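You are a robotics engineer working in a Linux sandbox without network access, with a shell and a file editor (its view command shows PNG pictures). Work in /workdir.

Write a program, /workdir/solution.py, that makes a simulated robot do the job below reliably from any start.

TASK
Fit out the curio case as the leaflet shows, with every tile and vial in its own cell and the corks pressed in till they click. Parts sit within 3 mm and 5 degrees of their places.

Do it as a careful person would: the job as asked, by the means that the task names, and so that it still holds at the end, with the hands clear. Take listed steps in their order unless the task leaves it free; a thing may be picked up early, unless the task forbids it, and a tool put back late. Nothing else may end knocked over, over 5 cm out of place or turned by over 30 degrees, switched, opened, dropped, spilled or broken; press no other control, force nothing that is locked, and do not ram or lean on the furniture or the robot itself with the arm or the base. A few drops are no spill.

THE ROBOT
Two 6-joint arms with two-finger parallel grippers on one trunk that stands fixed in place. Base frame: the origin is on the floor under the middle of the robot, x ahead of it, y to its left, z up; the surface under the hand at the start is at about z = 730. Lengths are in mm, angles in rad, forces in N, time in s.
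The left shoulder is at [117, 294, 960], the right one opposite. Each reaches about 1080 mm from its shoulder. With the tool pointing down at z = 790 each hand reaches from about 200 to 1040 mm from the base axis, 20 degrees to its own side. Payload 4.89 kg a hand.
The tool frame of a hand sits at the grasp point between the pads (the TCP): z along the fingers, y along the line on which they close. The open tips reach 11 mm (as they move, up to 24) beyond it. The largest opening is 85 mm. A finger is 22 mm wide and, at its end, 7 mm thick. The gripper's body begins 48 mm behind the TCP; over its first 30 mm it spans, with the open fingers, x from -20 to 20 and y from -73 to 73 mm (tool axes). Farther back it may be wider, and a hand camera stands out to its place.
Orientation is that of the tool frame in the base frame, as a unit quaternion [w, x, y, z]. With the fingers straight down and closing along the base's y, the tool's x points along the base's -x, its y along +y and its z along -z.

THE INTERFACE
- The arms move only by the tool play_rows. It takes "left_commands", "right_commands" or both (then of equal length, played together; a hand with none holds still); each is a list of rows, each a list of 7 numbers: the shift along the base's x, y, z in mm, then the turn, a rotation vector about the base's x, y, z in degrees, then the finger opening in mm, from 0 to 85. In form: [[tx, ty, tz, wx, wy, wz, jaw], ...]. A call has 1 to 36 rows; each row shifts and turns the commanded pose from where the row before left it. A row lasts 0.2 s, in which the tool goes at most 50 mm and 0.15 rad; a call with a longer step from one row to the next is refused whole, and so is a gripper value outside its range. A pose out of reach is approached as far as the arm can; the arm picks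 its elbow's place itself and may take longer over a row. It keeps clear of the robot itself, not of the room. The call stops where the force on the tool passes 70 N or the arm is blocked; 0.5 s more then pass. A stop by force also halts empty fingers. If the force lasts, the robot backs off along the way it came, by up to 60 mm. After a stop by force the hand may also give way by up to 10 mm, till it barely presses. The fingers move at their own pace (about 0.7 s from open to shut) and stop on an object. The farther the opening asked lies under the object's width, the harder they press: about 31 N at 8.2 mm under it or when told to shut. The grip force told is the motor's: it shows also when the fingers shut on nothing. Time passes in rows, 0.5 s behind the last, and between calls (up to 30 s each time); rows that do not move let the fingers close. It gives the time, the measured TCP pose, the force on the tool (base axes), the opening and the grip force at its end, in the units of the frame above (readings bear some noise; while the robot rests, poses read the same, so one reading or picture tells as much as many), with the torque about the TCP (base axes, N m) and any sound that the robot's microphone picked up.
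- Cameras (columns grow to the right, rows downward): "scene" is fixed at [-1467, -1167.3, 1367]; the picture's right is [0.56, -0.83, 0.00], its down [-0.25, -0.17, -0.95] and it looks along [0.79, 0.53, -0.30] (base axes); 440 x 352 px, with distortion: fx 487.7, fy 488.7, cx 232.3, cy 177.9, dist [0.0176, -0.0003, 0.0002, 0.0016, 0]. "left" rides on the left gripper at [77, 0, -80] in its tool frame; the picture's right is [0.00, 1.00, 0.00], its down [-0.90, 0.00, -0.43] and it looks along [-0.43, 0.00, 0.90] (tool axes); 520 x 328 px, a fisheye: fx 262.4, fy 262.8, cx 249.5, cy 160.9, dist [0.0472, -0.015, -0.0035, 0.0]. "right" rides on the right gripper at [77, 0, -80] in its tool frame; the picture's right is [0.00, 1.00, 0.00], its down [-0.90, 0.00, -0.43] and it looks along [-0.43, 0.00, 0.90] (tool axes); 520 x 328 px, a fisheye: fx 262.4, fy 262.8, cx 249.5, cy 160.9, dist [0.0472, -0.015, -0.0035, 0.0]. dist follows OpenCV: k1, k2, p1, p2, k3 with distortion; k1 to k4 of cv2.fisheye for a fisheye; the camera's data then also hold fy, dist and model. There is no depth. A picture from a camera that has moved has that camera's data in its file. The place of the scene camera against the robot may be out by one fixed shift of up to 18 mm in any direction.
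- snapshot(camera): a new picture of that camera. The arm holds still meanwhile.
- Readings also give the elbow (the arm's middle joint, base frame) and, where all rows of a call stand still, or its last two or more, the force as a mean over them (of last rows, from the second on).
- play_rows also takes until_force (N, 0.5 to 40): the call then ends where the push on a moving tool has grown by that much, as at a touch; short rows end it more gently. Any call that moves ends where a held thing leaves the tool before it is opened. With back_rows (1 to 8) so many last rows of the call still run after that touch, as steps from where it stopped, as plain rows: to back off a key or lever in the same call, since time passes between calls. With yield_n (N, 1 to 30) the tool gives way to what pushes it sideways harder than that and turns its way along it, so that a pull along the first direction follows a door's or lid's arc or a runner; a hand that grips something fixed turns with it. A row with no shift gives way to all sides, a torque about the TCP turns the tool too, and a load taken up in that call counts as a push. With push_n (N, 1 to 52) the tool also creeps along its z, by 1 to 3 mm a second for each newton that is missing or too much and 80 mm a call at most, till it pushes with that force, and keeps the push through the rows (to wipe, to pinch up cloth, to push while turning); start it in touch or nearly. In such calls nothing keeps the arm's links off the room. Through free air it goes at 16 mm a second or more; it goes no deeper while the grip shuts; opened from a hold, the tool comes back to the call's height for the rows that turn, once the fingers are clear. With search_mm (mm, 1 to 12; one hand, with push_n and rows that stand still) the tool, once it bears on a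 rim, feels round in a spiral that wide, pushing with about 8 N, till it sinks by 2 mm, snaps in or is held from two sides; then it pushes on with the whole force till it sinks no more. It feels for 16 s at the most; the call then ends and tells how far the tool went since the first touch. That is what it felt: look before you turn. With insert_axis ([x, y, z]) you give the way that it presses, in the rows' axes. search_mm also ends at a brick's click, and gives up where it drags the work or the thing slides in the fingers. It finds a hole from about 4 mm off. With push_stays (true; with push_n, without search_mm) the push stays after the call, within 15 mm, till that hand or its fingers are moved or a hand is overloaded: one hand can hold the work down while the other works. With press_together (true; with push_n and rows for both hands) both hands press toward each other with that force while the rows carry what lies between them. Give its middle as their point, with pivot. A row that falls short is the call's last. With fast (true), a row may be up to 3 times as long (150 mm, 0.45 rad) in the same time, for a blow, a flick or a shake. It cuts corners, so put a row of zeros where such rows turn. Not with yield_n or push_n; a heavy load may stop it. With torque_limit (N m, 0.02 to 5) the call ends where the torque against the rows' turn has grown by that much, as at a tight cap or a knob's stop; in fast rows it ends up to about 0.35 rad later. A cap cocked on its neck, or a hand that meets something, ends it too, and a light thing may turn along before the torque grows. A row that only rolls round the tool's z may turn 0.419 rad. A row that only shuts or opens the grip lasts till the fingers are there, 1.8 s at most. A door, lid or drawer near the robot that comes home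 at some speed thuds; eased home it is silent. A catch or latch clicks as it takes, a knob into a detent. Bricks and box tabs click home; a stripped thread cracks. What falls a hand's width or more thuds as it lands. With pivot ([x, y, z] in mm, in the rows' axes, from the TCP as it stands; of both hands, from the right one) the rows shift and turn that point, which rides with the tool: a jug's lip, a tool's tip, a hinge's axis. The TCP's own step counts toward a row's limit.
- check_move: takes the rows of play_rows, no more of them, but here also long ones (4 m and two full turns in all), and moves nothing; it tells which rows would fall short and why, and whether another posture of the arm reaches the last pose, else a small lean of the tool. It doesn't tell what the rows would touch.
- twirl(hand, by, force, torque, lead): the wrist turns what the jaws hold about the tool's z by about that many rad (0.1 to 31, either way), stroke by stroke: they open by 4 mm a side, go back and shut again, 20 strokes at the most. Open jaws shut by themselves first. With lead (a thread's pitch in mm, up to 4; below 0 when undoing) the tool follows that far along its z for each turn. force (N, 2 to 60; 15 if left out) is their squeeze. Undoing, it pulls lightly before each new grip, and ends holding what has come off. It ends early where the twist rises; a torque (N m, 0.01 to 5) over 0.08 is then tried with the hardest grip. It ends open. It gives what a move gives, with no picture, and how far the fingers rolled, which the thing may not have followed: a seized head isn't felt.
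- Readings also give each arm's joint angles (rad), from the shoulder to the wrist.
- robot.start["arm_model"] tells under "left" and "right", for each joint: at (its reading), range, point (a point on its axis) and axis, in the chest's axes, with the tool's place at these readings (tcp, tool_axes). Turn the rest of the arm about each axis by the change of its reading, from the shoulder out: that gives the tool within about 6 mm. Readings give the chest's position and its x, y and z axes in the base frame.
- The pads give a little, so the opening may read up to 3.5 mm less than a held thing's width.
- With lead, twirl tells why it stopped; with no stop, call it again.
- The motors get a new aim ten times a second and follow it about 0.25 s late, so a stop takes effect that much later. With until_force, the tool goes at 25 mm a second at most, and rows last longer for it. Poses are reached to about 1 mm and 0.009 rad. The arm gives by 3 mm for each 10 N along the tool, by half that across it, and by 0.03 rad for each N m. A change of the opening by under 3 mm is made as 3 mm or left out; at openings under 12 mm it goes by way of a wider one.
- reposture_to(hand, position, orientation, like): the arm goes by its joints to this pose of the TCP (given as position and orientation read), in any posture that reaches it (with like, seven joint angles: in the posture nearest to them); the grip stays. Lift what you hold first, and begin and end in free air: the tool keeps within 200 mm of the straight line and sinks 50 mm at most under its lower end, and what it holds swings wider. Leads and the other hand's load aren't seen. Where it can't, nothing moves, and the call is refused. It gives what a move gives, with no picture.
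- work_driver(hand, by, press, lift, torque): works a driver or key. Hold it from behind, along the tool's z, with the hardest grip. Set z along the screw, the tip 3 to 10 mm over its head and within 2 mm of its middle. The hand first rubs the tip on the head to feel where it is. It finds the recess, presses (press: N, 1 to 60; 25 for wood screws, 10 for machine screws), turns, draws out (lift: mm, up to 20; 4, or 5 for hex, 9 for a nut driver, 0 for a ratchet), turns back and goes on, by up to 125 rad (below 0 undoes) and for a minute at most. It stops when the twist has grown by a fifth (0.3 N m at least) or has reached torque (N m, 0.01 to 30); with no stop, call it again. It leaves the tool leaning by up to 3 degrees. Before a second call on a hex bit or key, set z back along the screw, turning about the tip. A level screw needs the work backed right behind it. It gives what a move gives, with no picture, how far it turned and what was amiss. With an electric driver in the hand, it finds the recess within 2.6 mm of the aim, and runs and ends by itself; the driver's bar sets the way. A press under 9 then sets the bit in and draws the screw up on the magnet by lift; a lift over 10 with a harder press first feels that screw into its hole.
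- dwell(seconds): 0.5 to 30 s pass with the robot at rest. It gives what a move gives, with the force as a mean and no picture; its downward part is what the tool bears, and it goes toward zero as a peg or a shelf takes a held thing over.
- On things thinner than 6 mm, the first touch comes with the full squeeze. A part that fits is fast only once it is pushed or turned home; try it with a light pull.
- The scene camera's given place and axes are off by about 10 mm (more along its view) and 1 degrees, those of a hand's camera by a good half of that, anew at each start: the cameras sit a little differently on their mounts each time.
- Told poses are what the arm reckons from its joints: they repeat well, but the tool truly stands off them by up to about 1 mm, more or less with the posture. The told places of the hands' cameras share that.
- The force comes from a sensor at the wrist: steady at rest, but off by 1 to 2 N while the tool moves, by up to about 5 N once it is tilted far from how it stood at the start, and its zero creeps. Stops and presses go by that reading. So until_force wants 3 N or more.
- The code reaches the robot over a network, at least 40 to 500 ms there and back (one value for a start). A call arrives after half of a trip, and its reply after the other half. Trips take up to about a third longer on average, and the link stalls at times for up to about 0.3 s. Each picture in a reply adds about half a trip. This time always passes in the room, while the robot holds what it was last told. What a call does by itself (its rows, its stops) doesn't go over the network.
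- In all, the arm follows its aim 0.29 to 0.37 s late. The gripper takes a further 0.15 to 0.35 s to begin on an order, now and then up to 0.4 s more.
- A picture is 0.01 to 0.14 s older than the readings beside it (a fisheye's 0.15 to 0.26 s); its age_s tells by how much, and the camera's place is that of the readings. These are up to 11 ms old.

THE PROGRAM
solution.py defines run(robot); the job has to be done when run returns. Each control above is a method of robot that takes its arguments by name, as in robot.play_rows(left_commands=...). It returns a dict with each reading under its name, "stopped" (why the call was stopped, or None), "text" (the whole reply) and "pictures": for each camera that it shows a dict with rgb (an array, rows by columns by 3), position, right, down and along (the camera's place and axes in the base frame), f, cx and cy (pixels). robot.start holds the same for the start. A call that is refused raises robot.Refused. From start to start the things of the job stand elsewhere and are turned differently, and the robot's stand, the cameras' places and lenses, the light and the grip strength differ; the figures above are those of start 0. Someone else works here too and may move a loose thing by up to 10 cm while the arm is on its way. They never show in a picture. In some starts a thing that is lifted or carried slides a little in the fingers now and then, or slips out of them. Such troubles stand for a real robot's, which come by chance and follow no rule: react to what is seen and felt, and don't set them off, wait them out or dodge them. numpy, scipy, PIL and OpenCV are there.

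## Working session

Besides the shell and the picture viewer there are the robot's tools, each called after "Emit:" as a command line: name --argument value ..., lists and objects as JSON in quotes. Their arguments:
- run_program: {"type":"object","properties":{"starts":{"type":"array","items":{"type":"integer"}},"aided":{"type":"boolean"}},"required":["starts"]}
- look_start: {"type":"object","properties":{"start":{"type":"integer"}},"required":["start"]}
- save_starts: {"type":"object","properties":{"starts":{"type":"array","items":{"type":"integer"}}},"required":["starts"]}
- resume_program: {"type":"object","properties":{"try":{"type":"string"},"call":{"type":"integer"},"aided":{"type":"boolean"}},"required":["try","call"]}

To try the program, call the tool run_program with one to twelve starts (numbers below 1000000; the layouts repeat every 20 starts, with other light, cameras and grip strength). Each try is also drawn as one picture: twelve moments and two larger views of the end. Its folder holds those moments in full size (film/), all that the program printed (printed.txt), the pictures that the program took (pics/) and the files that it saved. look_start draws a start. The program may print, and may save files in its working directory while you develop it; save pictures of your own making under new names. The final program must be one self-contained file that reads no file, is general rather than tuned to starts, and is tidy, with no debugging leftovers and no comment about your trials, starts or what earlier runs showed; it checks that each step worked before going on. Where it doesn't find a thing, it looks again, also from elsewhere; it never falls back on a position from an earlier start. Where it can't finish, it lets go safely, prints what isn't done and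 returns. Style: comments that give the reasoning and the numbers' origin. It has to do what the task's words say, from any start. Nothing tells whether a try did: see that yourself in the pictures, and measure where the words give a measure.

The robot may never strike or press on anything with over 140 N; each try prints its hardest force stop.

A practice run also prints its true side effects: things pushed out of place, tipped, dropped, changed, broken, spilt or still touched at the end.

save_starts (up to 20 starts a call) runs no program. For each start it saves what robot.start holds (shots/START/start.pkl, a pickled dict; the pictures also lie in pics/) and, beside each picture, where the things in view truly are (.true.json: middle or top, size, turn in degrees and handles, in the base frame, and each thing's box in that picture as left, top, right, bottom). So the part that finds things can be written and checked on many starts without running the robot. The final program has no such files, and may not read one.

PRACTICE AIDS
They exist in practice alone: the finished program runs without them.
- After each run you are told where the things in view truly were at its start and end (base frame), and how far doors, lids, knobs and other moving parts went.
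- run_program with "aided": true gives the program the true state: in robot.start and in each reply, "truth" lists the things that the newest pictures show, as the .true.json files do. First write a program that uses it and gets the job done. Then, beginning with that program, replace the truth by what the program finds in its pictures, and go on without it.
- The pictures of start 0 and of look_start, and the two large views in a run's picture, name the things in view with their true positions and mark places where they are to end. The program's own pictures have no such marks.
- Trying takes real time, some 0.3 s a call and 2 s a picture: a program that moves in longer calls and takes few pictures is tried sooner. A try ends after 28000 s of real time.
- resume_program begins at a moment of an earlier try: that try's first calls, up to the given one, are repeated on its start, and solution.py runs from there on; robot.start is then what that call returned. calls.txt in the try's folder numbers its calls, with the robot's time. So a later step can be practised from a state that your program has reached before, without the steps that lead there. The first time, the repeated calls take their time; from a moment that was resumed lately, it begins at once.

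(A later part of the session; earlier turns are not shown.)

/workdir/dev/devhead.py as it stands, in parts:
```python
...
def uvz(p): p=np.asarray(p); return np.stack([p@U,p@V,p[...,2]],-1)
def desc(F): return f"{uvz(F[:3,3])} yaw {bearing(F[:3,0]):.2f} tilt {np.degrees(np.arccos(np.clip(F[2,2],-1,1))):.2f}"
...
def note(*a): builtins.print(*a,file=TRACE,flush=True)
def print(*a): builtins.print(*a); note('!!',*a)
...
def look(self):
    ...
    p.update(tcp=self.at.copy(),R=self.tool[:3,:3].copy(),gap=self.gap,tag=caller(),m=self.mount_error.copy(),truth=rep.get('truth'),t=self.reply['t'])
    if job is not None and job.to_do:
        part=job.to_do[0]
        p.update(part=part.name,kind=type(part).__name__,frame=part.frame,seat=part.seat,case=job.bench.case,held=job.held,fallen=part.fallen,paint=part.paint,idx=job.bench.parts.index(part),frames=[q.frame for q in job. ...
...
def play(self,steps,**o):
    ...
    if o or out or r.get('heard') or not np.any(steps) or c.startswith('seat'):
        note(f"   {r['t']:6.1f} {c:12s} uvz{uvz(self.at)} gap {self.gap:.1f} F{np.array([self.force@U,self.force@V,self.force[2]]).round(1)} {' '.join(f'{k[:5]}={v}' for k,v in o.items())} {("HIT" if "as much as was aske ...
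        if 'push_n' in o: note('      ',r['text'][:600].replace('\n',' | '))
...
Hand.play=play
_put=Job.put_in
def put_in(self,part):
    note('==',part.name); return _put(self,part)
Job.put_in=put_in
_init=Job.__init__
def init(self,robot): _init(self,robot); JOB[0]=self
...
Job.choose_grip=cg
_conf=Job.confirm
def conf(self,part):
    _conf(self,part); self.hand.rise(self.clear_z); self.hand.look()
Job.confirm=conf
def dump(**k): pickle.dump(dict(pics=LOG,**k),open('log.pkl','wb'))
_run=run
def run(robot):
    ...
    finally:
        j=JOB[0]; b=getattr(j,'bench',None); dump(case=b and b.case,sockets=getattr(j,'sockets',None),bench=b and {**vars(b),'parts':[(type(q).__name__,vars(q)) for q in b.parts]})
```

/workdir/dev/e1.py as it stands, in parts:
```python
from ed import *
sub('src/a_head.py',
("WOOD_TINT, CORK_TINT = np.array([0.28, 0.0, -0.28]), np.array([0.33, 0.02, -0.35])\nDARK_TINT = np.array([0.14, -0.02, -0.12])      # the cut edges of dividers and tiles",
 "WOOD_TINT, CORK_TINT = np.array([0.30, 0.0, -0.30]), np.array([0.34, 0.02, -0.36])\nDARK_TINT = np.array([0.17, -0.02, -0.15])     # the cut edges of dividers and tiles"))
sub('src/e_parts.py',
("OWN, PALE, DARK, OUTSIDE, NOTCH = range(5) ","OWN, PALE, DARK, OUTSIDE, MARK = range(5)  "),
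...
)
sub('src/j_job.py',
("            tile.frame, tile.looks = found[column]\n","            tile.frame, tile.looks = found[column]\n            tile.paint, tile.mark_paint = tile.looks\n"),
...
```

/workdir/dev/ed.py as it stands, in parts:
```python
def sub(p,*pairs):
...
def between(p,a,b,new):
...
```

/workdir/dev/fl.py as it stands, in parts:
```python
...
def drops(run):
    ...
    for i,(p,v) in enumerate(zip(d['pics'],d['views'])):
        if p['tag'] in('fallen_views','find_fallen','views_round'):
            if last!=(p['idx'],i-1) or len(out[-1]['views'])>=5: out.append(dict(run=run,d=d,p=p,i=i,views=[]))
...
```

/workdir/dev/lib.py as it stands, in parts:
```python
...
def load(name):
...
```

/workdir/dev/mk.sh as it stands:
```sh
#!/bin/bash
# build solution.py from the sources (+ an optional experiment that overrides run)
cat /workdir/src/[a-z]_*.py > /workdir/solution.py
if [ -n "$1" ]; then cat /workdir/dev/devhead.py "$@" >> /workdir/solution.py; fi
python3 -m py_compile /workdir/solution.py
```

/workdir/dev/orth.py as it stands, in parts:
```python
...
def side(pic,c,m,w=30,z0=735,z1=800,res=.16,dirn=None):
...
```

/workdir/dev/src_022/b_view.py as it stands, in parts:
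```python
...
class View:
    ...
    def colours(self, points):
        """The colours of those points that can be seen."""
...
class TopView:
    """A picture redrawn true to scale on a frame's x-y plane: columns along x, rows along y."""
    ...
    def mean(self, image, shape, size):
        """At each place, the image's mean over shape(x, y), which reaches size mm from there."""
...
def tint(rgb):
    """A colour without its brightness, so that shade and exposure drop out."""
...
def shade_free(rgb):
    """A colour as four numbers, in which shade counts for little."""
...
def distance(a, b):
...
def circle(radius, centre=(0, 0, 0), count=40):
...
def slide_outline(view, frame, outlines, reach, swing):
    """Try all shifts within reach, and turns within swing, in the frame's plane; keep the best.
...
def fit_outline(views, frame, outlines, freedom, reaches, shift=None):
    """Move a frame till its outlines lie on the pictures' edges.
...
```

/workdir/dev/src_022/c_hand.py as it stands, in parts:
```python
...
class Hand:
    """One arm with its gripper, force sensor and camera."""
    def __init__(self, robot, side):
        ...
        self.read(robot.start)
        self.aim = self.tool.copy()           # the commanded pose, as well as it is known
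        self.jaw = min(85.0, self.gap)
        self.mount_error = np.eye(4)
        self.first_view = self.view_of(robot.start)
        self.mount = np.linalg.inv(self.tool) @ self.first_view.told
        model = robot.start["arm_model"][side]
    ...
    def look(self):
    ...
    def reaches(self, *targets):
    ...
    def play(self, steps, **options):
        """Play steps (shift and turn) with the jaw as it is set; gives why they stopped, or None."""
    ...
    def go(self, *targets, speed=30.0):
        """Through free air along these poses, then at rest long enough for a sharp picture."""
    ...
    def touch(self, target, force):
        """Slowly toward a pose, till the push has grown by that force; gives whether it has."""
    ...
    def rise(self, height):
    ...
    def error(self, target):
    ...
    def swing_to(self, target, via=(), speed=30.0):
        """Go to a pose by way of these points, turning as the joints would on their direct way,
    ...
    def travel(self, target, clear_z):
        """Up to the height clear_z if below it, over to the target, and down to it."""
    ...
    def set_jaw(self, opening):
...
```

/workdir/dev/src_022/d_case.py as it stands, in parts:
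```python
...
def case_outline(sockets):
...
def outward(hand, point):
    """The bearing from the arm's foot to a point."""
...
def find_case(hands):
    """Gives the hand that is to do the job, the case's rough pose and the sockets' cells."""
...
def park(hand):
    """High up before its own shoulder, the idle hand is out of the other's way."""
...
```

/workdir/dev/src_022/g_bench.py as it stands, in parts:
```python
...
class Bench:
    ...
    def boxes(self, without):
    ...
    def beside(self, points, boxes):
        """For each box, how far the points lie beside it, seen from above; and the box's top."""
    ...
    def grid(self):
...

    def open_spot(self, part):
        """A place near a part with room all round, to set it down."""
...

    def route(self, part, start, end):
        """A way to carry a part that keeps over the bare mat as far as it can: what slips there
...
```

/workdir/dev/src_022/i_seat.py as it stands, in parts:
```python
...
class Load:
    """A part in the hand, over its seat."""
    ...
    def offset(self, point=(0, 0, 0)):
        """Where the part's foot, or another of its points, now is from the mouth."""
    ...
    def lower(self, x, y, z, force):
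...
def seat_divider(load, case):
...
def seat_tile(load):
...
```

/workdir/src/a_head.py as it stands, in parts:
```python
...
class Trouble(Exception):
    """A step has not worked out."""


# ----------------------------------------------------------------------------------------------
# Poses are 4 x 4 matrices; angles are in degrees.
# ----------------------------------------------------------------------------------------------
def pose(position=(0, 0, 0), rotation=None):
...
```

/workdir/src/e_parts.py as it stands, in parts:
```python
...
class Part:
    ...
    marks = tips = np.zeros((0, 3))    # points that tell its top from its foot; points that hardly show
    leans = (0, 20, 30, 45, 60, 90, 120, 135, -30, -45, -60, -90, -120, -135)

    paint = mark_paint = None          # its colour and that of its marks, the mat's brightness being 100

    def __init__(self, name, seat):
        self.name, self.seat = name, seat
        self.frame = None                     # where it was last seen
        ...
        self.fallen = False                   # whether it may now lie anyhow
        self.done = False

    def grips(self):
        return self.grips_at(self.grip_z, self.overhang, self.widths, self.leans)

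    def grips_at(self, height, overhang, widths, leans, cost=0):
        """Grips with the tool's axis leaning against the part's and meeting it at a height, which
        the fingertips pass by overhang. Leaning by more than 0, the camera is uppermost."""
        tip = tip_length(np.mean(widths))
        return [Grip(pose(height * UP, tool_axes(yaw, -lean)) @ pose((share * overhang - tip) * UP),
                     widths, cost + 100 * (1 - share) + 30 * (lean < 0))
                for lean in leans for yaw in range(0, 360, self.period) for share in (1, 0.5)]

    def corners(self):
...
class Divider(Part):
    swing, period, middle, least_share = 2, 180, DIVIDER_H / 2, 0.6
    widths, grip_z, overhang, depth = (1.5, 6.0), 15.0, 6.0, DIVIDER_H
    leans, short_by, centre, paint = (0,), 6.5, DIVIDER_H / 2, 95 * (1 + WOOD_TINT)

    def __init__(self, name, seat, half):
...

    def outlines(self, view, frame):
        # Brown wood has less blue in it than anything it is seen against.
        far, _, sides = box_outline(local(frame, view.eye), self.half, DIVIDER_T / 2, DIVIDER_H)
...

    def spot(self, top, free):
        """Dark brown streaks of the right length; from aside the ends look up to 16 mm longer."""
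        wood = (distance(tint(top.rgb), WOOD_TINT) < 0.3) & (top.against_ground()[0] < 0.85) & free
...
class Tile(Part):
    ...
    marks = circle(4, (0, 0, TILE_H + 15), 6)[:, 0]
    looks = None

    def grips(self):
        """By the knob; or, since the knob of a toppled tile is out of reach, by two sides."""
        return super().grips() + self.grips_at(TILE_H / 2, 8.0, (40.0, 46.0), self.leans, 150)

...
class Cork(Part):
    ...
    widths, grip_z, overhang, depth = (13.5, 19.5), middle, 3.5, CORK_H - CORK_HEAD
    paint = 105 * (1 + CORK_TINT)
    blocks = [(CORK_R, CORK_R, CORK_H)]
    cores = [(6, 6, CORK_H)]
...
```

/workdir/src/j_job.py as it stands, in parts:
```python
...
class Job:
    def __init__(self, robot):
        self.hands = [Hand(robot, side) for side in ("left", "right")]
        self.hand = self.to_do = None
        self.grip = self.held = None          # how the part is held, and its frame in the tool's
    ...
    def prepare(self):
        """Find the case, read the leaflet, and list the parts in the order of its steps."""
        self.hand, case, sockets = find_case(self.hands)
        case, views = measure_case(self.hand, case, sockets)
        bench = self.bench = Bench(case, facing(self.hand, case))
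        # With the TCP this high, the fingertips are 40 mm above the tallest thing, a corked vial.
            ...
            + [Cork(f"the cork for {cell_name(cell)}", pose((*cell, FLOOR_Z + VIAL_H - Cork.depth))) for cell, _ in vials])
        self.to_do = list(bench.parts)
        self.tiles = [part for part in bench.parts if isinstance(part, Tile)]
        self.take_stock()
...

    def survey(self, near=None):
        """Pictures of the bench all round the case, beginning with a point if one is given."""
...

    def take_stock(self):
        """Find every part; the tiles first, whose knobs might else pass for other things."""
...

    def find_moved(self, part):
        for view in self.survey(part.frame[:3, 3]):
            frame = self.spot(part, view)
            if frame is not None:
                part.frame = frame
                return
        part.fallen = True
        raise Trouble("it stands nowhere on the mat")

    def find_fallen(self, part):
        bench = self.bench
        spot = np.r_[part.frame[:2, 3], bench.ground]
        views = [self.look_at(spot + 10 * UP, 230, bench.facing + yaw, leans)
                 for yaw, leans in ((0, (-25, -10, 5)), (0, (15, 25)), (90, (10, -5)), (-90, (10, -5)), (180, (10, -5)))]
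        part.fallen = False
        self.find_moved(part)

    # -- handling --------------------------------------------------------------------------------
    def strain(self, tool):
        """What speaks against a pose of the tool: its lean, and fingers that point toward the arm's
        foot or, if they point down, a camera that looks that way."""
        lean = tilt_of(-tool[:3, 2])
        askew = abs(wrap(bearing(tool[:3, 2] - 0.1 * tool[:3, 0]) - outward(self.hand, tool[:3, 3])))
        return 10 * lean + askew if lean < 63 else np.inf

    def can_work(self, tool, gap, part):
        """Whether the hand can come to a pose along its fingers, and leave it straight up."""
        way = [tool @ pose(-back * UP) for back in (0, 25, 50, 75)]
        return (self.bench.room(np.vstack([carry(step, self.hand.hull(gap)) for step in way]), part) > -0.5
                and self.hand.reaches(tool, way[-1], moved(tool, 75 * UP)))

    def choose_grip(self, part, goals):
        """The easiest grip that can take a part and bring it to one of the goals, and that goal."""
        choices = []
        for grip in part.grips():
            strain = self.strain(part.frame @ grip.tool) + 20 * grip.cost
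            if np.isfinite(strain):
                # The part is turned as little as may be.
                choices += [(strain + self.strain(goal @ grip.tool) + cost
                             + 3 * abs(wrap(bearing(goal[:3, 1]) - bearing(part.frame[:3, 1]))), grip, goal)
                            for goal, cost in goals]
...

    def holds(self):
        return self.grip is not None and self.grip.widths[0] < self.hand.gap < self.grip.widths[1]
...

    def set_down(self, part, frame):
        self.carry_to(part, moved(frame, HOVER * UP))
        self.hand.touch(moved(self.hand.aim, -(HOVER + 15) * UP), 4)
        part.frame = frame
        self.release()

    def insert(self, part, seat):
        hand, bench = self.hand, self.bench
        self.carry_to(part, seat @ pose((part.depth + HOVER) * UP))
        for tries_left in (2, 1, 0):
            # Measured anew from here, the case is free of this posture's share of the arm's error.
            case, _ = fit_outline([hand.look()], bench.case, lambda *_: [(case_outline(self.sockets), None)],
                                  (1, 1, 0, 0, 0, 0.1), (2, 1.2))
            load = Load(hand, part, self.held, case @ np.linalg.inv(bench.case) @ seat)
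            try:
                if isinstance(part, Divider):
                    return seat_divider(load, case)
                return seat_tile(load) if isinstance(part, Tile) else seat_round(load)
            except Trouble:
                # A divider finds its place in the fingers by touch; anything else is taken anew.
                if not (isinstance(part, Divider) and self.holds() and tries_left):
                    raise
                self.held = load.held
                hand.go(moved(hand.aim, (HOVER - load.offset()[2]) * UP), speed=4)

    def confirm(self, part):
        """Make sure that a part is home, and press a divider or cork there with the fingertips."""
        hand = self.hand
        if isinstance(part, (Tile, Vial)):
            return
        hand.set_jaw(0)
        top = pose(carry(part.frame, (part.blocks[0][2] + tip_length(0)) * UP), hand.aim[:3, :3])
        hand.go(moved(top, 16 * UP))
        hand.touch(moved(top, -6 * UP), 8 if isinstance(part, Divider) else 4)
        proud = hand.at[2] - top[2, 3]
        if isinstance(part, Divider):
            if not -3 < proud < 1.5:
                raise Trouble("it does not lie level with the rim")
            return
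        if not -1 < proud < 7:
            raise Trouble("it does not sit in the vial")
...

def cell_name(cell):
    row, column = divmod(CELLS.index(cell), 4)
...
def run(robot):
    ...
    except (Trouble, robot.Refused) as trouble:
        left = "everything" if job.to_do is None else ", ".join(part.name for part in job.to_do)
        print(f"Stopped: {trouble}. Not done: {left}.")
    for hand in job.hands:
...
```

View /workdir/pics/v.png

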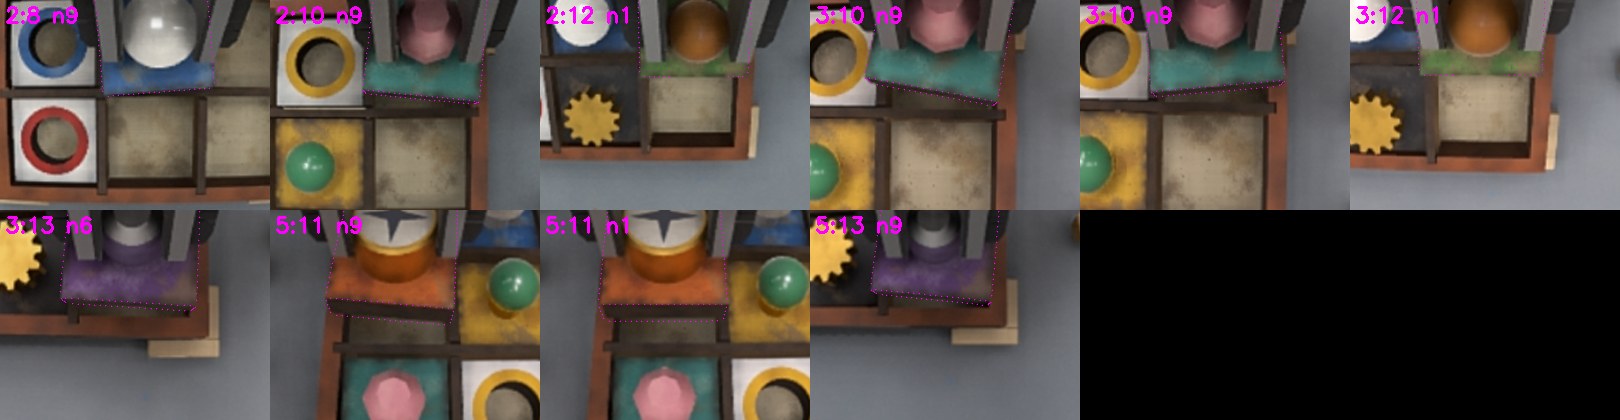

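```bash
cd /workdir/dev; cat > t20.py <<'E'
from lib import *
for run in ('021_start2','021_start3','021_start4','021_start5','021_start6'):
    d=load(run); s=''; b=d['bench']
    for i,(p,v) in enumerate(zip(d['pics'],d['views'])):
        if p['tag']=='conf' and p['kind'] in('Tile','Vial'):
            F=p['case']@p['seat']
            if p['kind']=='Tile':
                part=Tile('',None)
                def ol(view,frame):
                    o=part.outlines(view,frame)
                    return [(np.vstack([o[0][0],o[1][0]]),o[0][1])] if o else []
            else:
                cell=p['seat'][:2,3]; col=tint(np.median(v.colours(carry(F,circle(5,(0,0,36))[:,0])),axis=0)); part=Vial('',None,col); ol=part.outlines
            G=slide_outline(v,F,ol,8,part.swing); G,share=fit_outline([v],G,ol,(6,6,0,0,0,part.swing),(2.5,1.5))
            e=local(F,G[:3,3]); s+=f" [{p['idx']} {e[0]:.1f} {e[1]:.1f} {wrap(bearing(G[:3,0])-bearing(F[:3,0]),90):.0f} s{share:.1f}]"
    print(run,s)
E
python3 t20.py
```

```text
021_start2  [5 -1.7 -0.8 -1 s0.8] [6 -0.5 -0.1 -0 s0.8] [7 -1.1 -1.0 -0 s0.8] [8 0.0 -0.8 0 s1.0] [9 6.0 -0.4 1 s0.7] [10 0.4 -0.1 0 s1.0] [11 -1.2 0.1 -0 s0.9] [12 4.3 -0.6 -0 s0.7] [13 0.1 -0.9 0 s0.8] [14 6.6 0.5 0 s0.4] [15 5.6 -3.4 0 s0.4] [16 6.2 -0.1 0 s0.4]
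021_start3  [5 -1.5 -1.0 -0 s0.6] [6 -0.1 -0.3 0 s0.9] [7 -1.2 -1.2 -0 s0.8] [8 -0.2 0.5 0 s0.9] [9 5.8 -0.3 1 s0.8] [10 -0.7 0.8 1 s0.8] [11 4.9 -0.3 0 s0.8] [12 -1.1 1.2 1 s0.8] [13 0.7 -0.2 -0 s0.9] [14 -1.0 -0.1 0 s0.6] [15 -0.5 0.8 0 s0.6] [16 7.0 1.5 0 s0.4]
021_start4  [5 -1.3 -0.5 0 s0.6] [6 -0.2 -0.2 1 s0.9] [7 5.9 -0.5 0 s0.8] [8 -1.4 0.3 -0 s0.9] [9 4.9 -0.6 -0 s0.8] [10 -0.9 -0.2 0 s0.8] [11 5.2 -0.5 -0 s0.8] [12 -1.4 0.0 0 s0.9] [13 0.1 0.6 0 s0.8] [14 6.8 0.4 0 s0.4] [15 6.3 -2.8 0 s0.4] [16 6.4 0.7 0 s0.4]
021_start5  [5 -1.6 -1.5 -2 s0.7] [6 0.3 -0.2 -0 s1.0] [7 5.7 0.0 0 s0.8] [8 -0.8 0.0 1 s1.0] [9 5.9 -0.0 1 s0.8] [10 -0.9 -0.1 1 s0.9] [11 5.1 0.1 1 s0.8] [12 -1.4 0.9 0 s0.9] [13 -0.1 -0.0 0 s1.0] [14 2.9 -7.1 0 s0.4] [15 3.5 4.6 0 s0.3] [16 3.4 -6.6 0 s0.4]
021_start6  [5 -1.6 -0.6 0 s0.7] [6 -0.5 -0.4 0 s0.8] [7 5.8 -0.5 -0 s0.8] [8 -0.7 -1.1 0 s0.9] [9 5.5 -0.5 1 s0.8] [10 0.2 -0.4 -0 s0.7] [11 -0.7 0.2 -1 s0.7] [12 -0.9 -0.8 0 s1.0] [13 -0.1 -0.8 0 s1.0] [14 6.0 0.8 0 s0.4] [15 5.7 -2.9 0 s0.4] [16 6.3 0.3 0 s0.4]
```

```bash
cd /workdir/dev; cat > t21.py <<'E'
from lib import *
def portrait(v,F,half=18):
    yaw=bearing(F[:3,0]); yaw+=90*round(wrap(bearing(v.tool[:3,0])-yaw)/90)
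    t=TopView(v,flat_pose(*carry(F,TILE_H*UP),yaw),half,half,1.0)
    return np.float32(shade_free(cv2.GaussianBlur(t.rgb,(0,0),1.0))),t
for run in ('021_start2','021_start3','021_start4','021_start5','021_start6'):
    d=load(run); s=''; b=d['bench']; last={}
    for i,(p,v) in enumerate(zip(d['pics'],d['views'])):
        if p.get('kind')!='Tile': continue
        if p['tag']=='sight' and d['pics'][i-1]['tag']!='sight': last[p['idx']]=(v,Tile('',None).fit(v,p['frame'])[0])
        if p['tag']=='conf':
            F=p['case']@p['seat']; a,ta=portrait(*last[p['idx']]); r=[]
            for sh in ((0,0,0),(8,0,0),(0,8,0),(-8,0,0)):
                bb,tb=portrait(v,F@pose(sh),20); r.append(cv2.matchTemplate(bb,a,cv2.TM_CCOEFF_NORMED).max())
            s+=f" [{p['idx']} {r[0]:.2f}/{max(r[1:]):.2f}{'' if ta.clear.all() else '!'}]"
    print(run,s)
E
python3 t21.py
```

```text
021_start2  [5 0.98/0.72] [6 0.63/0.30] [7 0.99/0.71] [8 0.95/0.72] [9 0.99/0.71] [10 0.98/0.60] [11 0.98/0.61] [12 0.94/0.76] [13 0.91/0.36]
021_start3  [5 0.98/0.75] [6 0.56/0.22] [7 0.99/0.72] [8 0.96/0.66] [9 0.99/0.78] [10 0.98/0.65] [11 0.99/0.63] [12 0.94/0.71] [13 0.92/0.41]
021_start4  [5 0.99/0.78] [6 0.58/0.20] [7 0.99/0.74] [8 0.96/0.54] [9 0.99/0.75] [10 0.98/0.55] [11 0.98/0.63] [12 0.94/0.67] [13 0.92/0.46]
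021_start5  [5 0.98/0.78] [6 0.54/0.15] [7 0.99/0.70] [8 0.96/0.66] [9 0.99/0.76] [10 0.98/0.59] [11 0.98/0.75] [12 0.94/0.69] [13 0.90/0.33]
021_start6  [5 0.98/0.76] [6 0.65/0.32] [7 0.99/0.80] [8 0.95/0.66] [9 0.99/0.74] [10 0.98/0.58] [11 0.98/0.66] [12 0.94/0.73] [13 0.94/0.34]
```

```bash
cd /workdir/dev; python3 - <<'E'
s=open('t21.py').read()
i=s.index("            for sh in"); j=s.index("    print(run")
s=s[:i]+"""            bb,tb=portrait(v,F,28); m=cv2.matchTemplate(bb,a,cv2.TM_CCOEFF_NORMED); at=np.array(np.unravel_index(m.argmax(),m.shape))-10
            s+=f" [{p['idx']} {m.max():.2f} {at[0]},{at[1]}]"
"""+s[j:]
open('t21.py','w').write(s)
E
python3 t21.py
```

```text
021_start2  [5 0.98 -1,-1] [6 0.63 -1,0] [7 0.99 -1,-1] [8 0.95 1,-2] [9 0.99 -1,-1] [10 0.98 0,-1] [11 0.98 -1,0] [12 0.94 0,-2] [13 0.91 1,-1]
021_start3  [5 0.98 -1,0] [6 0.56 0,0] [7 0.99 -1,-1] [8 0.95 -1,-2] [9 0.99 0,-1] [10 0.98 -2,0] [11 0.99 0,0] [12 0.94 -2,-1] [13 0.92 0,-1]
021_start4  [5 0.99 0,0] [6 0.58 -1,0] [7 0.99 0,-1] [8 0.95 -1,-1] [9 0.99 -1,0] [10 0.98 0,0] [11 0.98 0,0] [12 0.94 -1,-1] [13 0.92 -1,-1]
021_start5  [5 0.98 0,-1] [6 0.54 0,0] [7 0.99 0,0] [8 0.95 0,-2] [9 0.99 0,0] [10 0.98 0,0] [11 0.98 1,-2] [12 0.94 -1,-1] [13 0.90 0,-1]
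021_start6  [5 0.98 -1,-1] [6 0.64 -1,1] [7 0.99 0,-1] [8 0.94 2,-2] [9 0.99 -1,0] [10 0.98 -1,-1] [11 0.98 1,0] [12 0.94 1,-1] [13 0.94 0,-1]
```

```bash
cd /workdir/dev; cat > e3.py <<'E'
from ed import *
sub('src/a_head.py',('''    """A step has not worked out."""
''','''    """A step has not worked out."""


class Lost(Trouble):
    """A part is nowhere to be seen, so another try would be of no use."""
'''))
sub('src/c_hand.py',
('''                self.aim = self.tool.copy()
                return self.reply["stopped"]
''','''                self.aim = self.tool.copy()
                if "left the tool" in (self.reply["stopped"] or ""):
                    raise Trouble("it slipped out of the fingers")
                return self.reply["stopped"]
'''))
sub('src/e_parts.py',
('''    leans = (0, 20, 30, 45, 60, 90, 120, 135, -30, -45, -60, -90, -120, -135)
    paint = mark_paint = None          # its colour and that of its marks, the mat's brightness being 100
''','''    paint = mark_paint = None          # its colour and that of its marks, the mat's brightness being 100
    steady = 10                        # let go with no more tilt than this, it comes to stand upright
    sure_score = 0.46                  # other things do not look as much like it as this
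'''),
('''        self.done = False
''','''        self.pressed = False                  # whether it has been tried where it fell in its seat
        self.done = False
'''),
('''        return self.grips_at(self.grip_z, self.overhang, self.widths, self.leans)

    def grips_at(self, height, overhang, widths, leans, cost=0):
''','''        return self.grips_at(self.grip_z, self.overhang, self.widths)

    def grips_at(self, height, overhang, widths, cost=0):
'''),
('''                for lean in leans for yaw in range(0, 360, self.period) for share in (1, 0.5)]
''','''                for lean in (0, 20, 30, 45, 60, 90, 120, 135, 160, -30, -45, -60, -90, -120, -135)
                for yaw in range(0, 360, self.period) for share in (1, 0.5)]

    def seats(self, case):
        return [case @ self.seat @ flat_pose(0, 0, 0, spin) for spin in range(0, 360, self.period)]

    def seat_taken(self, case):
        """The seat in which it lies, as far as a search can tell; or None."""
        for seat in self.seats(case):
            x, y, z = local(seat, self.middle_point()) - self.centre * UP
            turned = np.linalg.norm(rotvec_of(seat[:3, :3].T @ self.frame[:3, :3]))
            if max(abs(x), abs(y)) < 4.5 and -4 < z < 4 + self.short_by and turned < 2 * self.steady_error:
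                return seat
        return None

    def middle_point(self):
        return carry(self.frame, self.centre * UP)
'''),
('''    widths, grip_z, overhang, depth = (1.5, 6.0), 15.0, 6.0, DIVIDER_H
    leans, short_by, centre, paint = (0,), 6.5, DIVIDER_H / 2, 95 * (1 + WOOD_TINT)
''','''    depth, short_by, centre, paint = DIVIDER_H, 6.5, DIVIDER_H / 2, 95 * (1 + WOOD_TINT)
'''),
('''    def outlines(self, view, frame):
        # Brown wood''','''    def grips(self):
        """By its faces, a little past half its height; or, if it lies flat, by its edges, which
        on the mat leaves the fingertips less than half its thickness to pass its middle."""
        ways = [(roll, (1.5, 6.0), past, cost) for roll in (0, 180) for past, cost in ((1, 0), (-2, 50))] \\
            + [(roll, (16.5, 22.0), past, cost) for roll in (90, -90) for past, cost in ((6, 0), (1.8, 50))]
        return [Grip(pose((x, 0, self.centre), turn(roll, 0, 0) @ tool_axes(yaw))
                     @ pose((past - tip_length(np.mean(widths))) * UP), widths, cost + 2 * abs(x))
                for roll, widths, past, cost in ways for yaw in (0, 180) for x in (0, 25, -25, 50, -50)]

    def outlines(self, view, frame):
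        # Brown wood'''),
("(40.0, 46.0), self.leans, 150)","(40.0, 46.0), 150)"),
("    looks = None\n","    steady, looks, portrait = 35, None, None\n"),
('''    def spot(self, top, free):
        """Patches of a tile's size''','''    def likeness(self, view, half=18):
        top = TopView(view, self.frame @ pose(TILE_H * UP), half, half)
        return np.float32(shade_free(cv2.GaussianBlur(top.rgb, (0, 0), 1.0)))

    def as_portrayed(self, view):
        """Whether, seen from the same place as its portrait was, face and knob are where they were.
        An edge left on a wall would tilt it by 25 degrees and shift the knob by 10 mm or more."""
        match = cv2.matchTemplate(self.likeness(view, 28), self.portrait, cv2.TM_CCOEFF_NORMED)
        return match.max() > 0.35 and np.abs(np.subtract(np.unravel_index(match.argmax(), match.shape), 10)).max() <= 4

    def spot(self, top, free):
        """Patches of a tile's size'''),
("    paint = 105 * (1 + CORK_TINT)\n","    paint, sure_score = 105 * (1 + CORK_TINT), 0.58\n"),
)
sub('src/e_parts.py',("turned < 2 * self.steady_error","turned < (12 if self.swing else 28)"))
between('src/g_bench.py','    def open_spot(self','    def route(','''    def open_spots(self, part):
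        """The six places to set a part down that have most room and are nearest, and what each lacks."""
        points = self.grid().reshape(-1, 3)
        room = self.beside(points, self.boxes(part))[0].min(0)
        lack, spots = 60 - np.minimum(room, 60) + 0.03 * distance(points, part.frame[:3, 3]), []
        for _ in range(6):
            spots.append((points[lack.argmin()], lack.min()))
            lack[distance(points, spots[-1][0]) < 60] = np.inf
        return spots

''')
sub('src/j_job.py',
('''        self.hand, case, sockets = find_case(self.hands)
''','''        self.hand, case, sockets = find_case(self.hands)
        self.helper = next(hand for hand in self.hands if hand is not self.hand)
'''),
("        self.to_do = list(bench.parts)\n",""),
("self.hand = self.to_do = None","self.hand = self.helper = self.bench = None"))
between('src/j_job.py','    def survey(self','    def take_stock','''    def lookouts(self, near=None):
        """Points all round the case that cover the bench, beginning with one that is given."""
        bench = self.bench
        points = list(carry(flat_pose(*bench.case[:2, 3], bench.ground, bench.facing), [(x, y, 0) for x, y in (
            (50, -260), (-70, -260), (-90, 0), (-70, 260), (50, 260), (0, 400), (130, 0), (0, -400), (-240, 0),
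            (-10, 200), (-10, -200), (-160, 130), (-160, -130), (150, 150), (150, -150), (0, 0))]))
        return points if near is None else \\
            [np.r_[near[:2], bench.ground]] + sorted(points, key=lambda point: distance(point, near))

    def survey(self, near=None):
        for point in self.lookouts(near):
            view = self.look_at(point, 320, self.bench.facing, (-15, 0, 15, 30))
            if view:
                yield view

''')
between('src/j_job.py','    def find_moved','    # -- handling','''    def find_moved(self, part):
        for view in self.survey(part.frame[:3, 3] + 40 * heading(self.bench.facing)):
            frame = self.spot(part, view)
            if frame is not None:
                part.frame = frame
                return
        part.fallen = True
        raise Trouble("it stands nowhere on the mat")

    def look_round(self, part, spot, radius):
        """The likeliest pose of a fallen part near a spot, and its score, from five sides."""
        spot, views = np.r_[spot[:2], self.bench.ground], []
        for yaw, leans in ((0, (-25, -10, 5)), (0, (15, 25)), (90, (10, -5)), (180, (10, -5)), (-90, (10, -5))):
            for yaw in self.bench.facing + yaw + np.array([0, -35, 35]):
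                view = self.look_at(spot + 10 * UP + 15 * heading(yaw), 210, yaw, leans)
                if view:
                    views.append(view)
                    break
        return locate(part, views, spot, radius, self.bench) if len(views) > 1 else (part.frame, 0.0)

    def find_fallen(self, part):
        """Search outward from where a part was last known to be; round things may roll far."""
        bench, best = self.bench, (None, part.sure_score - 0.08)
        for spot in self.lookouts(part.middle_point()):
            frame, score = self.look_round(part, spot, 110)
            middle = carry(frame, part.centre * UP)
            if score > part.sure_score - 0.12 and distance(middle[:2], spot[:2]) > 40:
                frame, score = self.look_round(part, middle, 30)
            best = max(best, (frame, score), key=lambda found: found[1])
            if score > part.sure_score:
                break
        if best[0] is None:
            raise Lost(f"{part.name} has fallen and is nowhere to be seen")
        part.frame = best[0]
        # If it stands upright on the mat, it can be taken like any other.
        if tilt_of(part.frame[:3, 2]) < (4 if isinstance(part, Divider) else 13) and abs(part.frame[2, 3] - bench.ground) < 4:
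            upright = flat_pose(*part.middle_point()[:2], bench.ground, bearing(part.frame[:3, 0]))
            view = self.look_at(upright[:3, 3], 170, bench.facing, (0, 10))
            frame, share = part.fit(view, upright) if view else (None, 0)
            if share > part.least_share and distance(frame[:3, 3], upright[:3, 3]) < 4:
                part.frame, part.fallen = frame, False

''')
between('src/j_job.py','    def can_work','    def holds','''    def can_work(self, tool, gap, part, squeeze=0.5):
        """Whether the hand can come to a pose along its fingers, and leave it straight up."""
        way, hull = [tool @ pose(-back * UP) for back in (0, 25, 50, 75)], self.hand.hull(gap)
        return (all(self.bench.room(carry(step, hull), part) > -squeeze for step in way)
                and self.hand.reaches(tool, way[-1], moved(tool, 75 * UP)))

    def choose_grip(self, part, goals):
        """The easiest grip that can take a part and bring it to one of goals(part, grip), which are
        frames with a cost; and that goal."""
        choices = []
        for grip in part.grips():
            strain = self.strain(part.frame @ grip.tool) + 20 * grip.cost
            if np.isfinite(strain):
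                choices += [(strain + self.strain(goal @ grip.tool) + cost, grip, goal) for goal, cost in goals(part, grip)]
        choices = sorted((choice for choice in choices if np.isfinite(choice[0])), key=lambda choice: choice[0])
        # Boxes are larger than the things in them. So if no way is clear, a tight one is tried by feel.
        for squeeze in (0.5, 4, 8, 14):
            can_take = {}
            for _, grip, goal in choices:
                if grip not in can_take:
                    can_take[grip] = self.can_work(part.frame @ grip.tool, grip.opening, part, squeeze)
                if can_take[grip] and self.can_work(goal @ grip.tool, grip.widths[1] + 4, part):
                    return grip, goal
        raise Trouble("there is no way to get at it")

    def seat_goals(self, part, grip):
        """Into the seat, turned as little as may be. A divider that cannot be held upright goes to
        where the other hand can reach its end: 170 mm up, so that the wrist clears the table."""
        if not isinstance(part, Divider) or grip.tool[2, 2] < -0.9:
            return [(moved(seat, part.short_by * UP), 3 * abs(wrap(bearing(seat[:3, 1]) - bearing(part.frame[:3, 1]))))
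                    for seat in part.seats(self.bench.case)]
        goals = []
        for spot, lack in self.bench.open_spots(part):
            # This hand's camera is on the far side. Its sideways lean saves the other a full half turn.
            yaw = outward(self.helper, spot)
            goal = pose(spot + 195 * UP, tool_axes(yaw + 180) @ turn(25, 0, 0)) @ np.linalg.inv(grip.tool)
            if (carry(goal, part.centre * UP) - spot) @ heading(yaw) < 1:
                goals += [(goal, 3000 + 10 * lack)] * self.helper.reaches(self.end_grips(part, goal)[1])
        return goals

    def rest_goals(self, part, grip):
        """Upright on the open mat; failing that, on its side there with its top toward the arm,
        from where another grip can stand it up."""
        goals = []
        for lean in (0, 20, 30, 45, 60, -20, -45):
            frame = pose((0, 0, 0), tool_axes(0, lean) @ grip.tool[:3, :3].T)
            tilt = tilt_of(frame[:3, 2])
            if tilt > part.steady and abs(tilt - 90) > 16:
                continue
            # The fingers may reach lower than the part, which then drops the rest of the way.
            low = carry(frame, part.corners())[:, 2].min()
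            drop = max(0.0, low - carry(frame @ grip.tool, self.hand.hull(grip.widths[1] + 4))[:, 2].min())
            frame[:3, 3] = (drop - low) * UP - frame[:3, 2] * (part.centre, part.centre, 0)
            if drop > 12:
                continue
            for yaw in self.bench.facing + np.arange(-90, 91, 30):
                turned = flat_pose(0, 0, 0, yaw) @ frame
                cost = 20 * tilt if tilt <= part.steady else 6000 + 1000 * turned[:3, 2] @ heading(self.bench.facing)
                goals += [(moved(turned, spot), cost + 60 * drop + 15 * lack) for spot, lack in self.spots]
        return goals

    def sight(self, part):
        """From where the hand is, make sure of a standing part and its place, or find it anew."""
        view = self.hand.look()
        frame, share = part.fit(view, part.frame)
        if share < 0.7 * part.least_share or not self.is_it(part, view, frame):
            self.find_moved(part)
            raise Trouble("it was not where it had been seen")
        part.frame = frame
        return view

    def grasp(self, part, grip):
        hand = self.hand
        hand.jaw, part.pressed, hand.heard = grip.opening, False, ""
        hand.travel(part.frame @ grip.tool @ pose(-75 * UP), self.clear_z)
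        for back in (38, 30):
            if not part.fallen:
                view = self.sight(part)
                if isinstance(part, Tile) and back == 38:
                    part.portrait = part.likeness(view)
            hand.go(part.frame @ grip.tool @ pose(-back * UP))
        if hand.touch(part.frame @ grip.tool, 5):
            # Round a fallen part the fingertips may well meet what it lies on.
            near = part.fallen and distance(hand.at, (part.frame @ grip.tool)[:3, 3]) < 8
            hand.go(hand.aim @ pose((-1 if near else -30) * UP))
            if not near:
                part.fallen = True
                raise Trouble("the fingers met something")
        hand.set_jaw(0)
        # The jaws bring the part into their middle, and a flat one into line with them.
        self.grip, self.held = grip, np.linalg.inv(hand.tool) @ part.frame
        self.held[1, 3] = np.linalg.inv(grip.tool)[1, 3]
        if isinstance(part, Divider):
            self.held[:3, :3] = grip.tool[:3, :3].T
        if not self.holds():
            self.release()
            part.fallen = True
            raise Trouble("the fingers did not shut on it")

''')
between('src/j_job.py','    def set_down','def cell_name','''    def set_down(self, part, frame):
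        self.carry_to(part, moved(frame, HOVER * UP))
        self.hand.touch(moved(self.hand.aim, -(HOVER + 15) * UP), 4)
        part.frame = frame
        self.release()

    def end_grips(self, part, frame):
        """The other hand's pose to take a divider at that frame by the faces of its last 22 mm, and
        the pose that then holds it upright; and the divider's frame there."""
        middle = carry(frame, part.centre * UP)
        away = outward(self.helper, middle)
        yaw = away + wrap(bearing(frame[:3, 0]) - away, 180)
        upright = flat_pose(*(middle - part.centre * UP), bearing(frame[:3, 0]))
        holding = pose(middle - (part.half - 22 + tip_length(DIVIDER_T)) * heading(yaw), tool_axes(yaw, 90))
        return frame @ np.linalg.inv(upright) @ holding, holding, upright

    def turn_up(self, part, frame):
        """Have the other hand roll the held divider upright, and take it back from above."""
        hand, helper = self.hand, self.helper
        self.carry_to(part, frame)
        taking, holding, upright = self.end_grips(part, hand.tool @ self.held)
        try:
            helper.jaw = 30.0
            helper.swing_to(holding @ pose(-90 * UP))
            helper.go(taking @ pose(-90 * UP), taking @ pose(-40 * UP))
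            if helper.touch(taking, 6):
                raise Trouble("the other hand ran into it")
            helper.set_jaw(0)
            if not 1.5 < helper.gap < 6:
                raise Trouble("the other hand did not get hold of it")
            part.frame = upright
            self.release()
            hand.go(hand.aim @ pose(-45 * UP))
            helper.go(holding)
            self.grasp(part, max((grip for grip in part.grips() if grip.cost == 0 and grip.tool[2, 2] < -0.9),
                                 key=lambda grip: (upright @ grip.tool)[:3, 0] @ holding[:3, 2]))
        finally:
            helper.set_jaw(30)
            helper.go(helper.aim @ pose(-90 * UP), holding @ pose(-90 * UP))
            park(helper)

    def insert(self, part, seat):
        hand, bench = self.hand, self.bench
        self.carry_to(part, seat @ pose((part.depth + HOVER) * UP))
        for tries_left in (2, 1, 0):
            # Measured anew from here, the case is free of this posture's share of the arm's error.
            view = hand.look()
            case, _ = fit_outline([view], bench.case, lambda *_: [(case_outline(self.sockets), None)],
                                  (1, 1, 0, 0, 0, 0.1), (2, 1.2))
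            if isinstance(part, Tile):
                # A knob with facets turns in the closing fingers, and the tile's near edge shows it.
                held = hand.tool @ self.held
                seen, share = fit_outline([view], slide_outline(view, held, part.outlines, 4, 12), part.outlines,
                                          (1, 1, 3, 0, 0, 12), (2, 1.2))
                if share > 0.35:
                    self.held = self.held @ flat_pose(0, 0, 0, wrap(bearing(seen[:3, 0]) - bearing(held[:3, 0])))
            load = Load(hand, part, self.held, case @ np.linalg.inv(bench.case) @ seat)
            try:
                if isinstance(part, Divider):
                    return seat_divider(load, case)
                return seat_tile(load) if isinstance(part, Tile) else seat_round(load)
            except Trouble:
                # A divider finds its place in the fingers by touch; anything else is taken anew.
                if not (isinstance(part, Divider) and self.holds() and tries_left):
                    raise
                self.held = load.held
                hand.go(moved(hand.aim, (HOVER - load.offset()[2]) * UP), speed=4)

    def press(self, part):
        """Feel with the fingertips that a part is as low as it should be; push a cork till it clicks."""
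        hand = self.hand
        hand.set_jaw(0)
        top = pose(carry(part.frame, (part.blocks[0][2] + tip_length(0)) * UP), hand.aim[:3, :3])
        hand.go(moved(top, 22 * UP))
        hand.touch(moved(top, -6 * UP), 8 if isinstance(part, Divider) else 4)
        proud = hand.at[2] - top[2, 3]
        if not -3 < proud < (7 if isinstance(part, Cork) else 1.5):
            raise Trouble("it does not sit in its place")
        for force in (30, 45) if isinstance(part, Cork) else ():
            if "snap" not in hand.heard:
                hand.play([np.zeros(6)] * 10, push_n=force)
        if isinstance(part, Cork) and "snap" not in hand.heard:
            raise Trouble("it did not click")

    def advance(self, part):
        """One try to bring a part home or, if it has fallen over, at least to stand it up."""
        hand, bench = self.hand, self.bench
        if part.fallen:
            self.find_fallen(part)
        seat = part.seat_taken(bench.case) if part.fallen and not part.pressed else None
        if seat is not None:
            part.frame, part.pressed = seat, True
            if not isinstance(part, Tile):
                yaw = bearing(seat[:3, 0]) if part.swing else bench.facing
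                hand.travel(pose((*seat[:2, 3], self.clear_z), tool_axes(bench.facing + wrap(yaw - bench.facing, 180))), self.clear_z)
                self.press(part)
        elif part.fallen and not isinstance(part, Divider):
            self.spots = bench.open_spots(part)
            grip, goal = self.choose_grip(part, self.rest_goals)
            self.grasp(part, grip)
            return self.set_down(part, goal)
        else:
            self.put_in(part)
        part.fallen, part.done = False, True

    def put_in(self, part):
        hand = self.hand
        if not part.swing:
            part.frame = flat_pose(*part.frame[:3, 3], self.bench.facing)
        grip, goal = self.choose_grip(part, self.seat_goals)
        self.grasp(part, grip)
        if tilt_of(goal[:3, 2]) > 10:
            self.turn_up(part, goal)
            grip = self.grip
            goal = min((goal for goal, _ in self.seat_goals(part, grip)), key=lambda goal: self.strain(goal @ grip.tool))
        seat = moved(goal, -part.short_by * UP)
        self.insert(part, seat)
        part.frame, part.fallen = seat, True
        self.release()
        if not isinstance(part, Tile):
            return self.press(part)
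        hand.go(seat @ grip.tool @ pose(-75 * UP))
        if not part.as_portrayed(hand.look()):
            raise Trouble("it does not look to lie flat in its cell")

    def let_go(self, part):
        """After trouble: set a part down if it is still held, else note where it was lost."""
        hand = self.hand
        with suppress(Trouble):
            hand.play([np.zeros(6)] * 2)
            if self.holds():
                hand.go(moved(hand.aim, 25 * UP), speed=4)
                frame = pose(self.bench.open_spots(part)[0][0], (hand.tool @ self.held)[:3, :3])
                frame = moved(frame, (self.bench.ground - carry(frame, part.corners())[:, 2].min()) * UP)
                if isinstance(part, Divider) and tilt_of(frame[:3, 2]) < 10:
                    frame = part.home @ flat_pose(0, 0, 0, 180 * (part.home[:3, 0] @ frame[:3, 0] < 0))
                self.set_down(part, frame)
        with suppress(Trouble):
            if self.holds():
                hand.touch(moved(hand.aim, -120 * UP), 4)
        if self.grip is not None:
            middle = carry(hand.tool @ self.held, part.centre * UP)
            part.frame, part.fallen = pose((*middle[:2], self.bench.ground)), True
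            self.release()

    def work(self):
        self.prepare()
        for part in self.bench.parts:
            for _ in range(12):
                try:
                    self.advance(part)
                except Lost:
                    raise
                except Trouble as trouble:
                    print(f"{part.name}: {trouble}")
                    self.let_go(part)
                if part.done:
                    break
            else:
                raise Trouble(f"{part.name} could not be put in")


''')
sub('src/j_job.py',('''        left = "everything" if job.to_do is None else ", ".join(part.name for part in job.to_do)
''','''        left = ", ".join(part.name for part in job.bench.parts if not part.done) if job.bench else ""
'''),('Not done: {left}."','Not done: {left or \'everything\'}."'))
sub('dev/devhead.py',("if job is not None and job.to_do:\n        part=job.to_do[0]","if job is not None and CUR[0] is not None:\n        part=CUR[0]"),
("LOG=[];","LOG=[]; CUR=[None];"),
("""_put=Job.put_in
def put_in(self,part):
    note('==',part.name); return _put(self,part)
Job.put_in=put_in
""","""_put=Job.advance
def advance(self,part):
    CUR[0]=part; note('==',part.name); return _put(self,part)
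Job.advance=advance
_lr=Job.look_round
def lr(self,part,spot,radius):
    f,s=_lr(self,part,spot,radius); t=[x for x in self.hand.reply.get('truth') or [] if type(part).__name__.lower() in x['name']]
    note(f"   located {desc(f)} mid {uvz(carry(f,part.centre*UP))} score {s:.2f}"); return f,s
Job.look_round=lr
"""),
("""_conf=Job.confirm
def conf(self,part):
    _conf(self,part); self.hand.rise(self.clear_z); self.hand.look()
Job.confirm=conf
""",""),
("'parts':[(type(q).__name__,vars(q)) for q in b.parts]","'parts':[(type(q).__name__,vars(q)) for q in b.parts]"),
("{c:12s} uvz","{self.side[0]} {c:12s} uvz"))
sub('dev/fl.py',("'views_round')","'look_round')"))
E
python3 e3.py; ./mk.sh; grep -n "open_spot\b\|to_do" ../src/*.py
```

```text
../src/g_bench.py:63:    def open_spot(self, part):
../src/j_job.py:7:        self.hand = self.to_do = None
../src/j_job.py:34:        self.to_do = list(bench.parts)
../src/j_job.py:312:                              pose(self.bench.open_spot(part), (hand.tool @ self.held)[:3, :3]))
../src/j_job.py:321:        while self.to_do:
../src/j_job.py:322:            part = self.to_do[0]
../src/j_job.py:332:            self.to_do.pop(0)
../src/j_job.py:346:        left = "everything" if job.to_do is None else ", ".join(part.name for part in job.to_do)Traceback (most recent call last):
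  File "/workdir/dev/e3.py", line 17, in <module>
    sub('src/e_parts.py',
    ~~~^^^^^^^^^^^^^^^^^^
    ('''    leans = (0, 20, 30, 45, 60, 90, 120, 135, -30, -45, -60, -90, -120, -135)
    ^^^^^^^^^^^^^^^^^^^^^^^^^^^^^^^^^^^^^^^^^^^^^^^^^^^^^^^^^^^^^^^^^^^^^^^^^^^^^^^^^
    ...<66 lines>...
    ("    paint = 105 * (1 + CORK_TINT)\n","    paint, sure_score = 105 * (1 + CORK_TINT), 0.58\n"),
    ^^^^^^^^^^^^^^^^^^^^^^^^^^^^^^^^^^^^^^^^^^^^^^^^^^^^^^^^^^^^^^^^^^^^^^^^^^^^^^^^^^^^^^^^^^^^^^^^
    )
    ^
  File "/workdir/dev/ed.py", line 4, in sub
    assert s.count(a)==1,(p,a,s.count(a))
           ^^^^^^^^^^^^^
AssertionError: ('/workdir/src/e_parts.py', "    leans = (0, 20, 30, 45, 60, 90, 120, 135, -30, -45, -60, -90, -120, -135)\n    paint = mark_paint = None          # its colour and that of its marks, the mat's brightness being 100\n", 0)
```

```bash
cd /workdir/dev; python3 - <<'E'
s=open('e3.py').read()
i=s.index("sub('src/a_head.py'"); j=s.index("sub('src/e_parts.py',\n(")
s=s[:i]+s[j:]
s=s.replace("""-120, -135)
    paint = mark_paint = None  ""","""-120, -135)

    paint = mark_paint = None  """,1)
open('e3.py','w').write(s)
E
python3 e3.py; ./mk.sh; grep -n "open_spot\b\|to_do" ../src/*.py
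```

```text
(no output)
```

```bash
cd /workdir/dev; cat > x6.py <<'E'
# recovery test: the whole job, with drops injected by opening the fingers
ARM={'rows':None}; SEEN=set(); RNG=[None]
_play2=Hand.play
def play2(self,steps,**o):
    job=JOB[0]
    if ARM['rows'] is not None and job.grip is not None and self is job.hand and self.jaw==0:
        if ARM['rows']<len(steps):
            n=0 if o else ARM['rows']; ARM['rows']=None; steps=list(steps)
            rows=[[*map(float,s),0.0] for s in steps[:n]]
            high=self.at[2]+sum(s[2] for s in steps[:n])>job.bench.ground+95
            if ARM['tilt'] and high:
                ax=self.tool[:3,ARM['axis']]*ARM['tilt']/8; rows+=[[0,0,3,*map(float,ax),0.0]]*8
            for i in range(0,len(rows),30): self.read(self.robot.play_rows(right_commands=rows[i:i+30]))
            self.read(self.robot.play_rows(right_commands=[[*map(float,s*(1,1,0,0,0,0)*(not o)),self.gap+12] for s in (steps[n:]+[np.zeros(6)]*8)[:8]]))
            self.aim=self.tool.copy(); note('>> injected drop',uvz(self.at),ARM['tilt']*high)
            _play2(self,[np.r_[0,0,8.,0,0,0]]*4); _play2(self,[np.zeros(6)]*5)
            raise Trouble('INJECTED')
        ARM['rows']-=len(steps)
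    return _play2(self,steps,**o)
Hand.play=play2
_adv=Job.advance
def adv(self,part):
    if RNG[0] is None: RNG[0]=np.random.default_rng(int(self.hands[0].joint_zero[0]*1000+self.hands[1].joint_zero[1]*10000)%100000+SEED)
    rng=RNG[0]; ARM['rows']=None; i=self.bench.parts.index(part)
    if i>=LAST: raise Lost('end of test')
    if part not in SEEN:
        SEEN.add(part); kind=type(part).__name__
        if rng.random()<P[kind]:
            d=distance(part.frame[:3,3],(self.bench.case@part.seat)[:3,3])
            ARM.update(rows=int(5+rng.uniform(0,1)*(d/10+(45 if kind=='Divider' else 14))),tilt=rng.choice(TILTS),axis=0 if kind=='Divider' else 1)
    return _adv(self,part)
Job.advance=adv
SEED=0; LAST=20; TILTS=[0,0,28,-35]; P=dict(Divider=.6,Tile=.35,Vial=.6,Cork=.6)
E
cat > p1.py <<'E'
LAST=5; P['Divider']=.8; TILTS=[0,30]
E
./mk.sh x6.py p1.py
```

```text
(no output)
```

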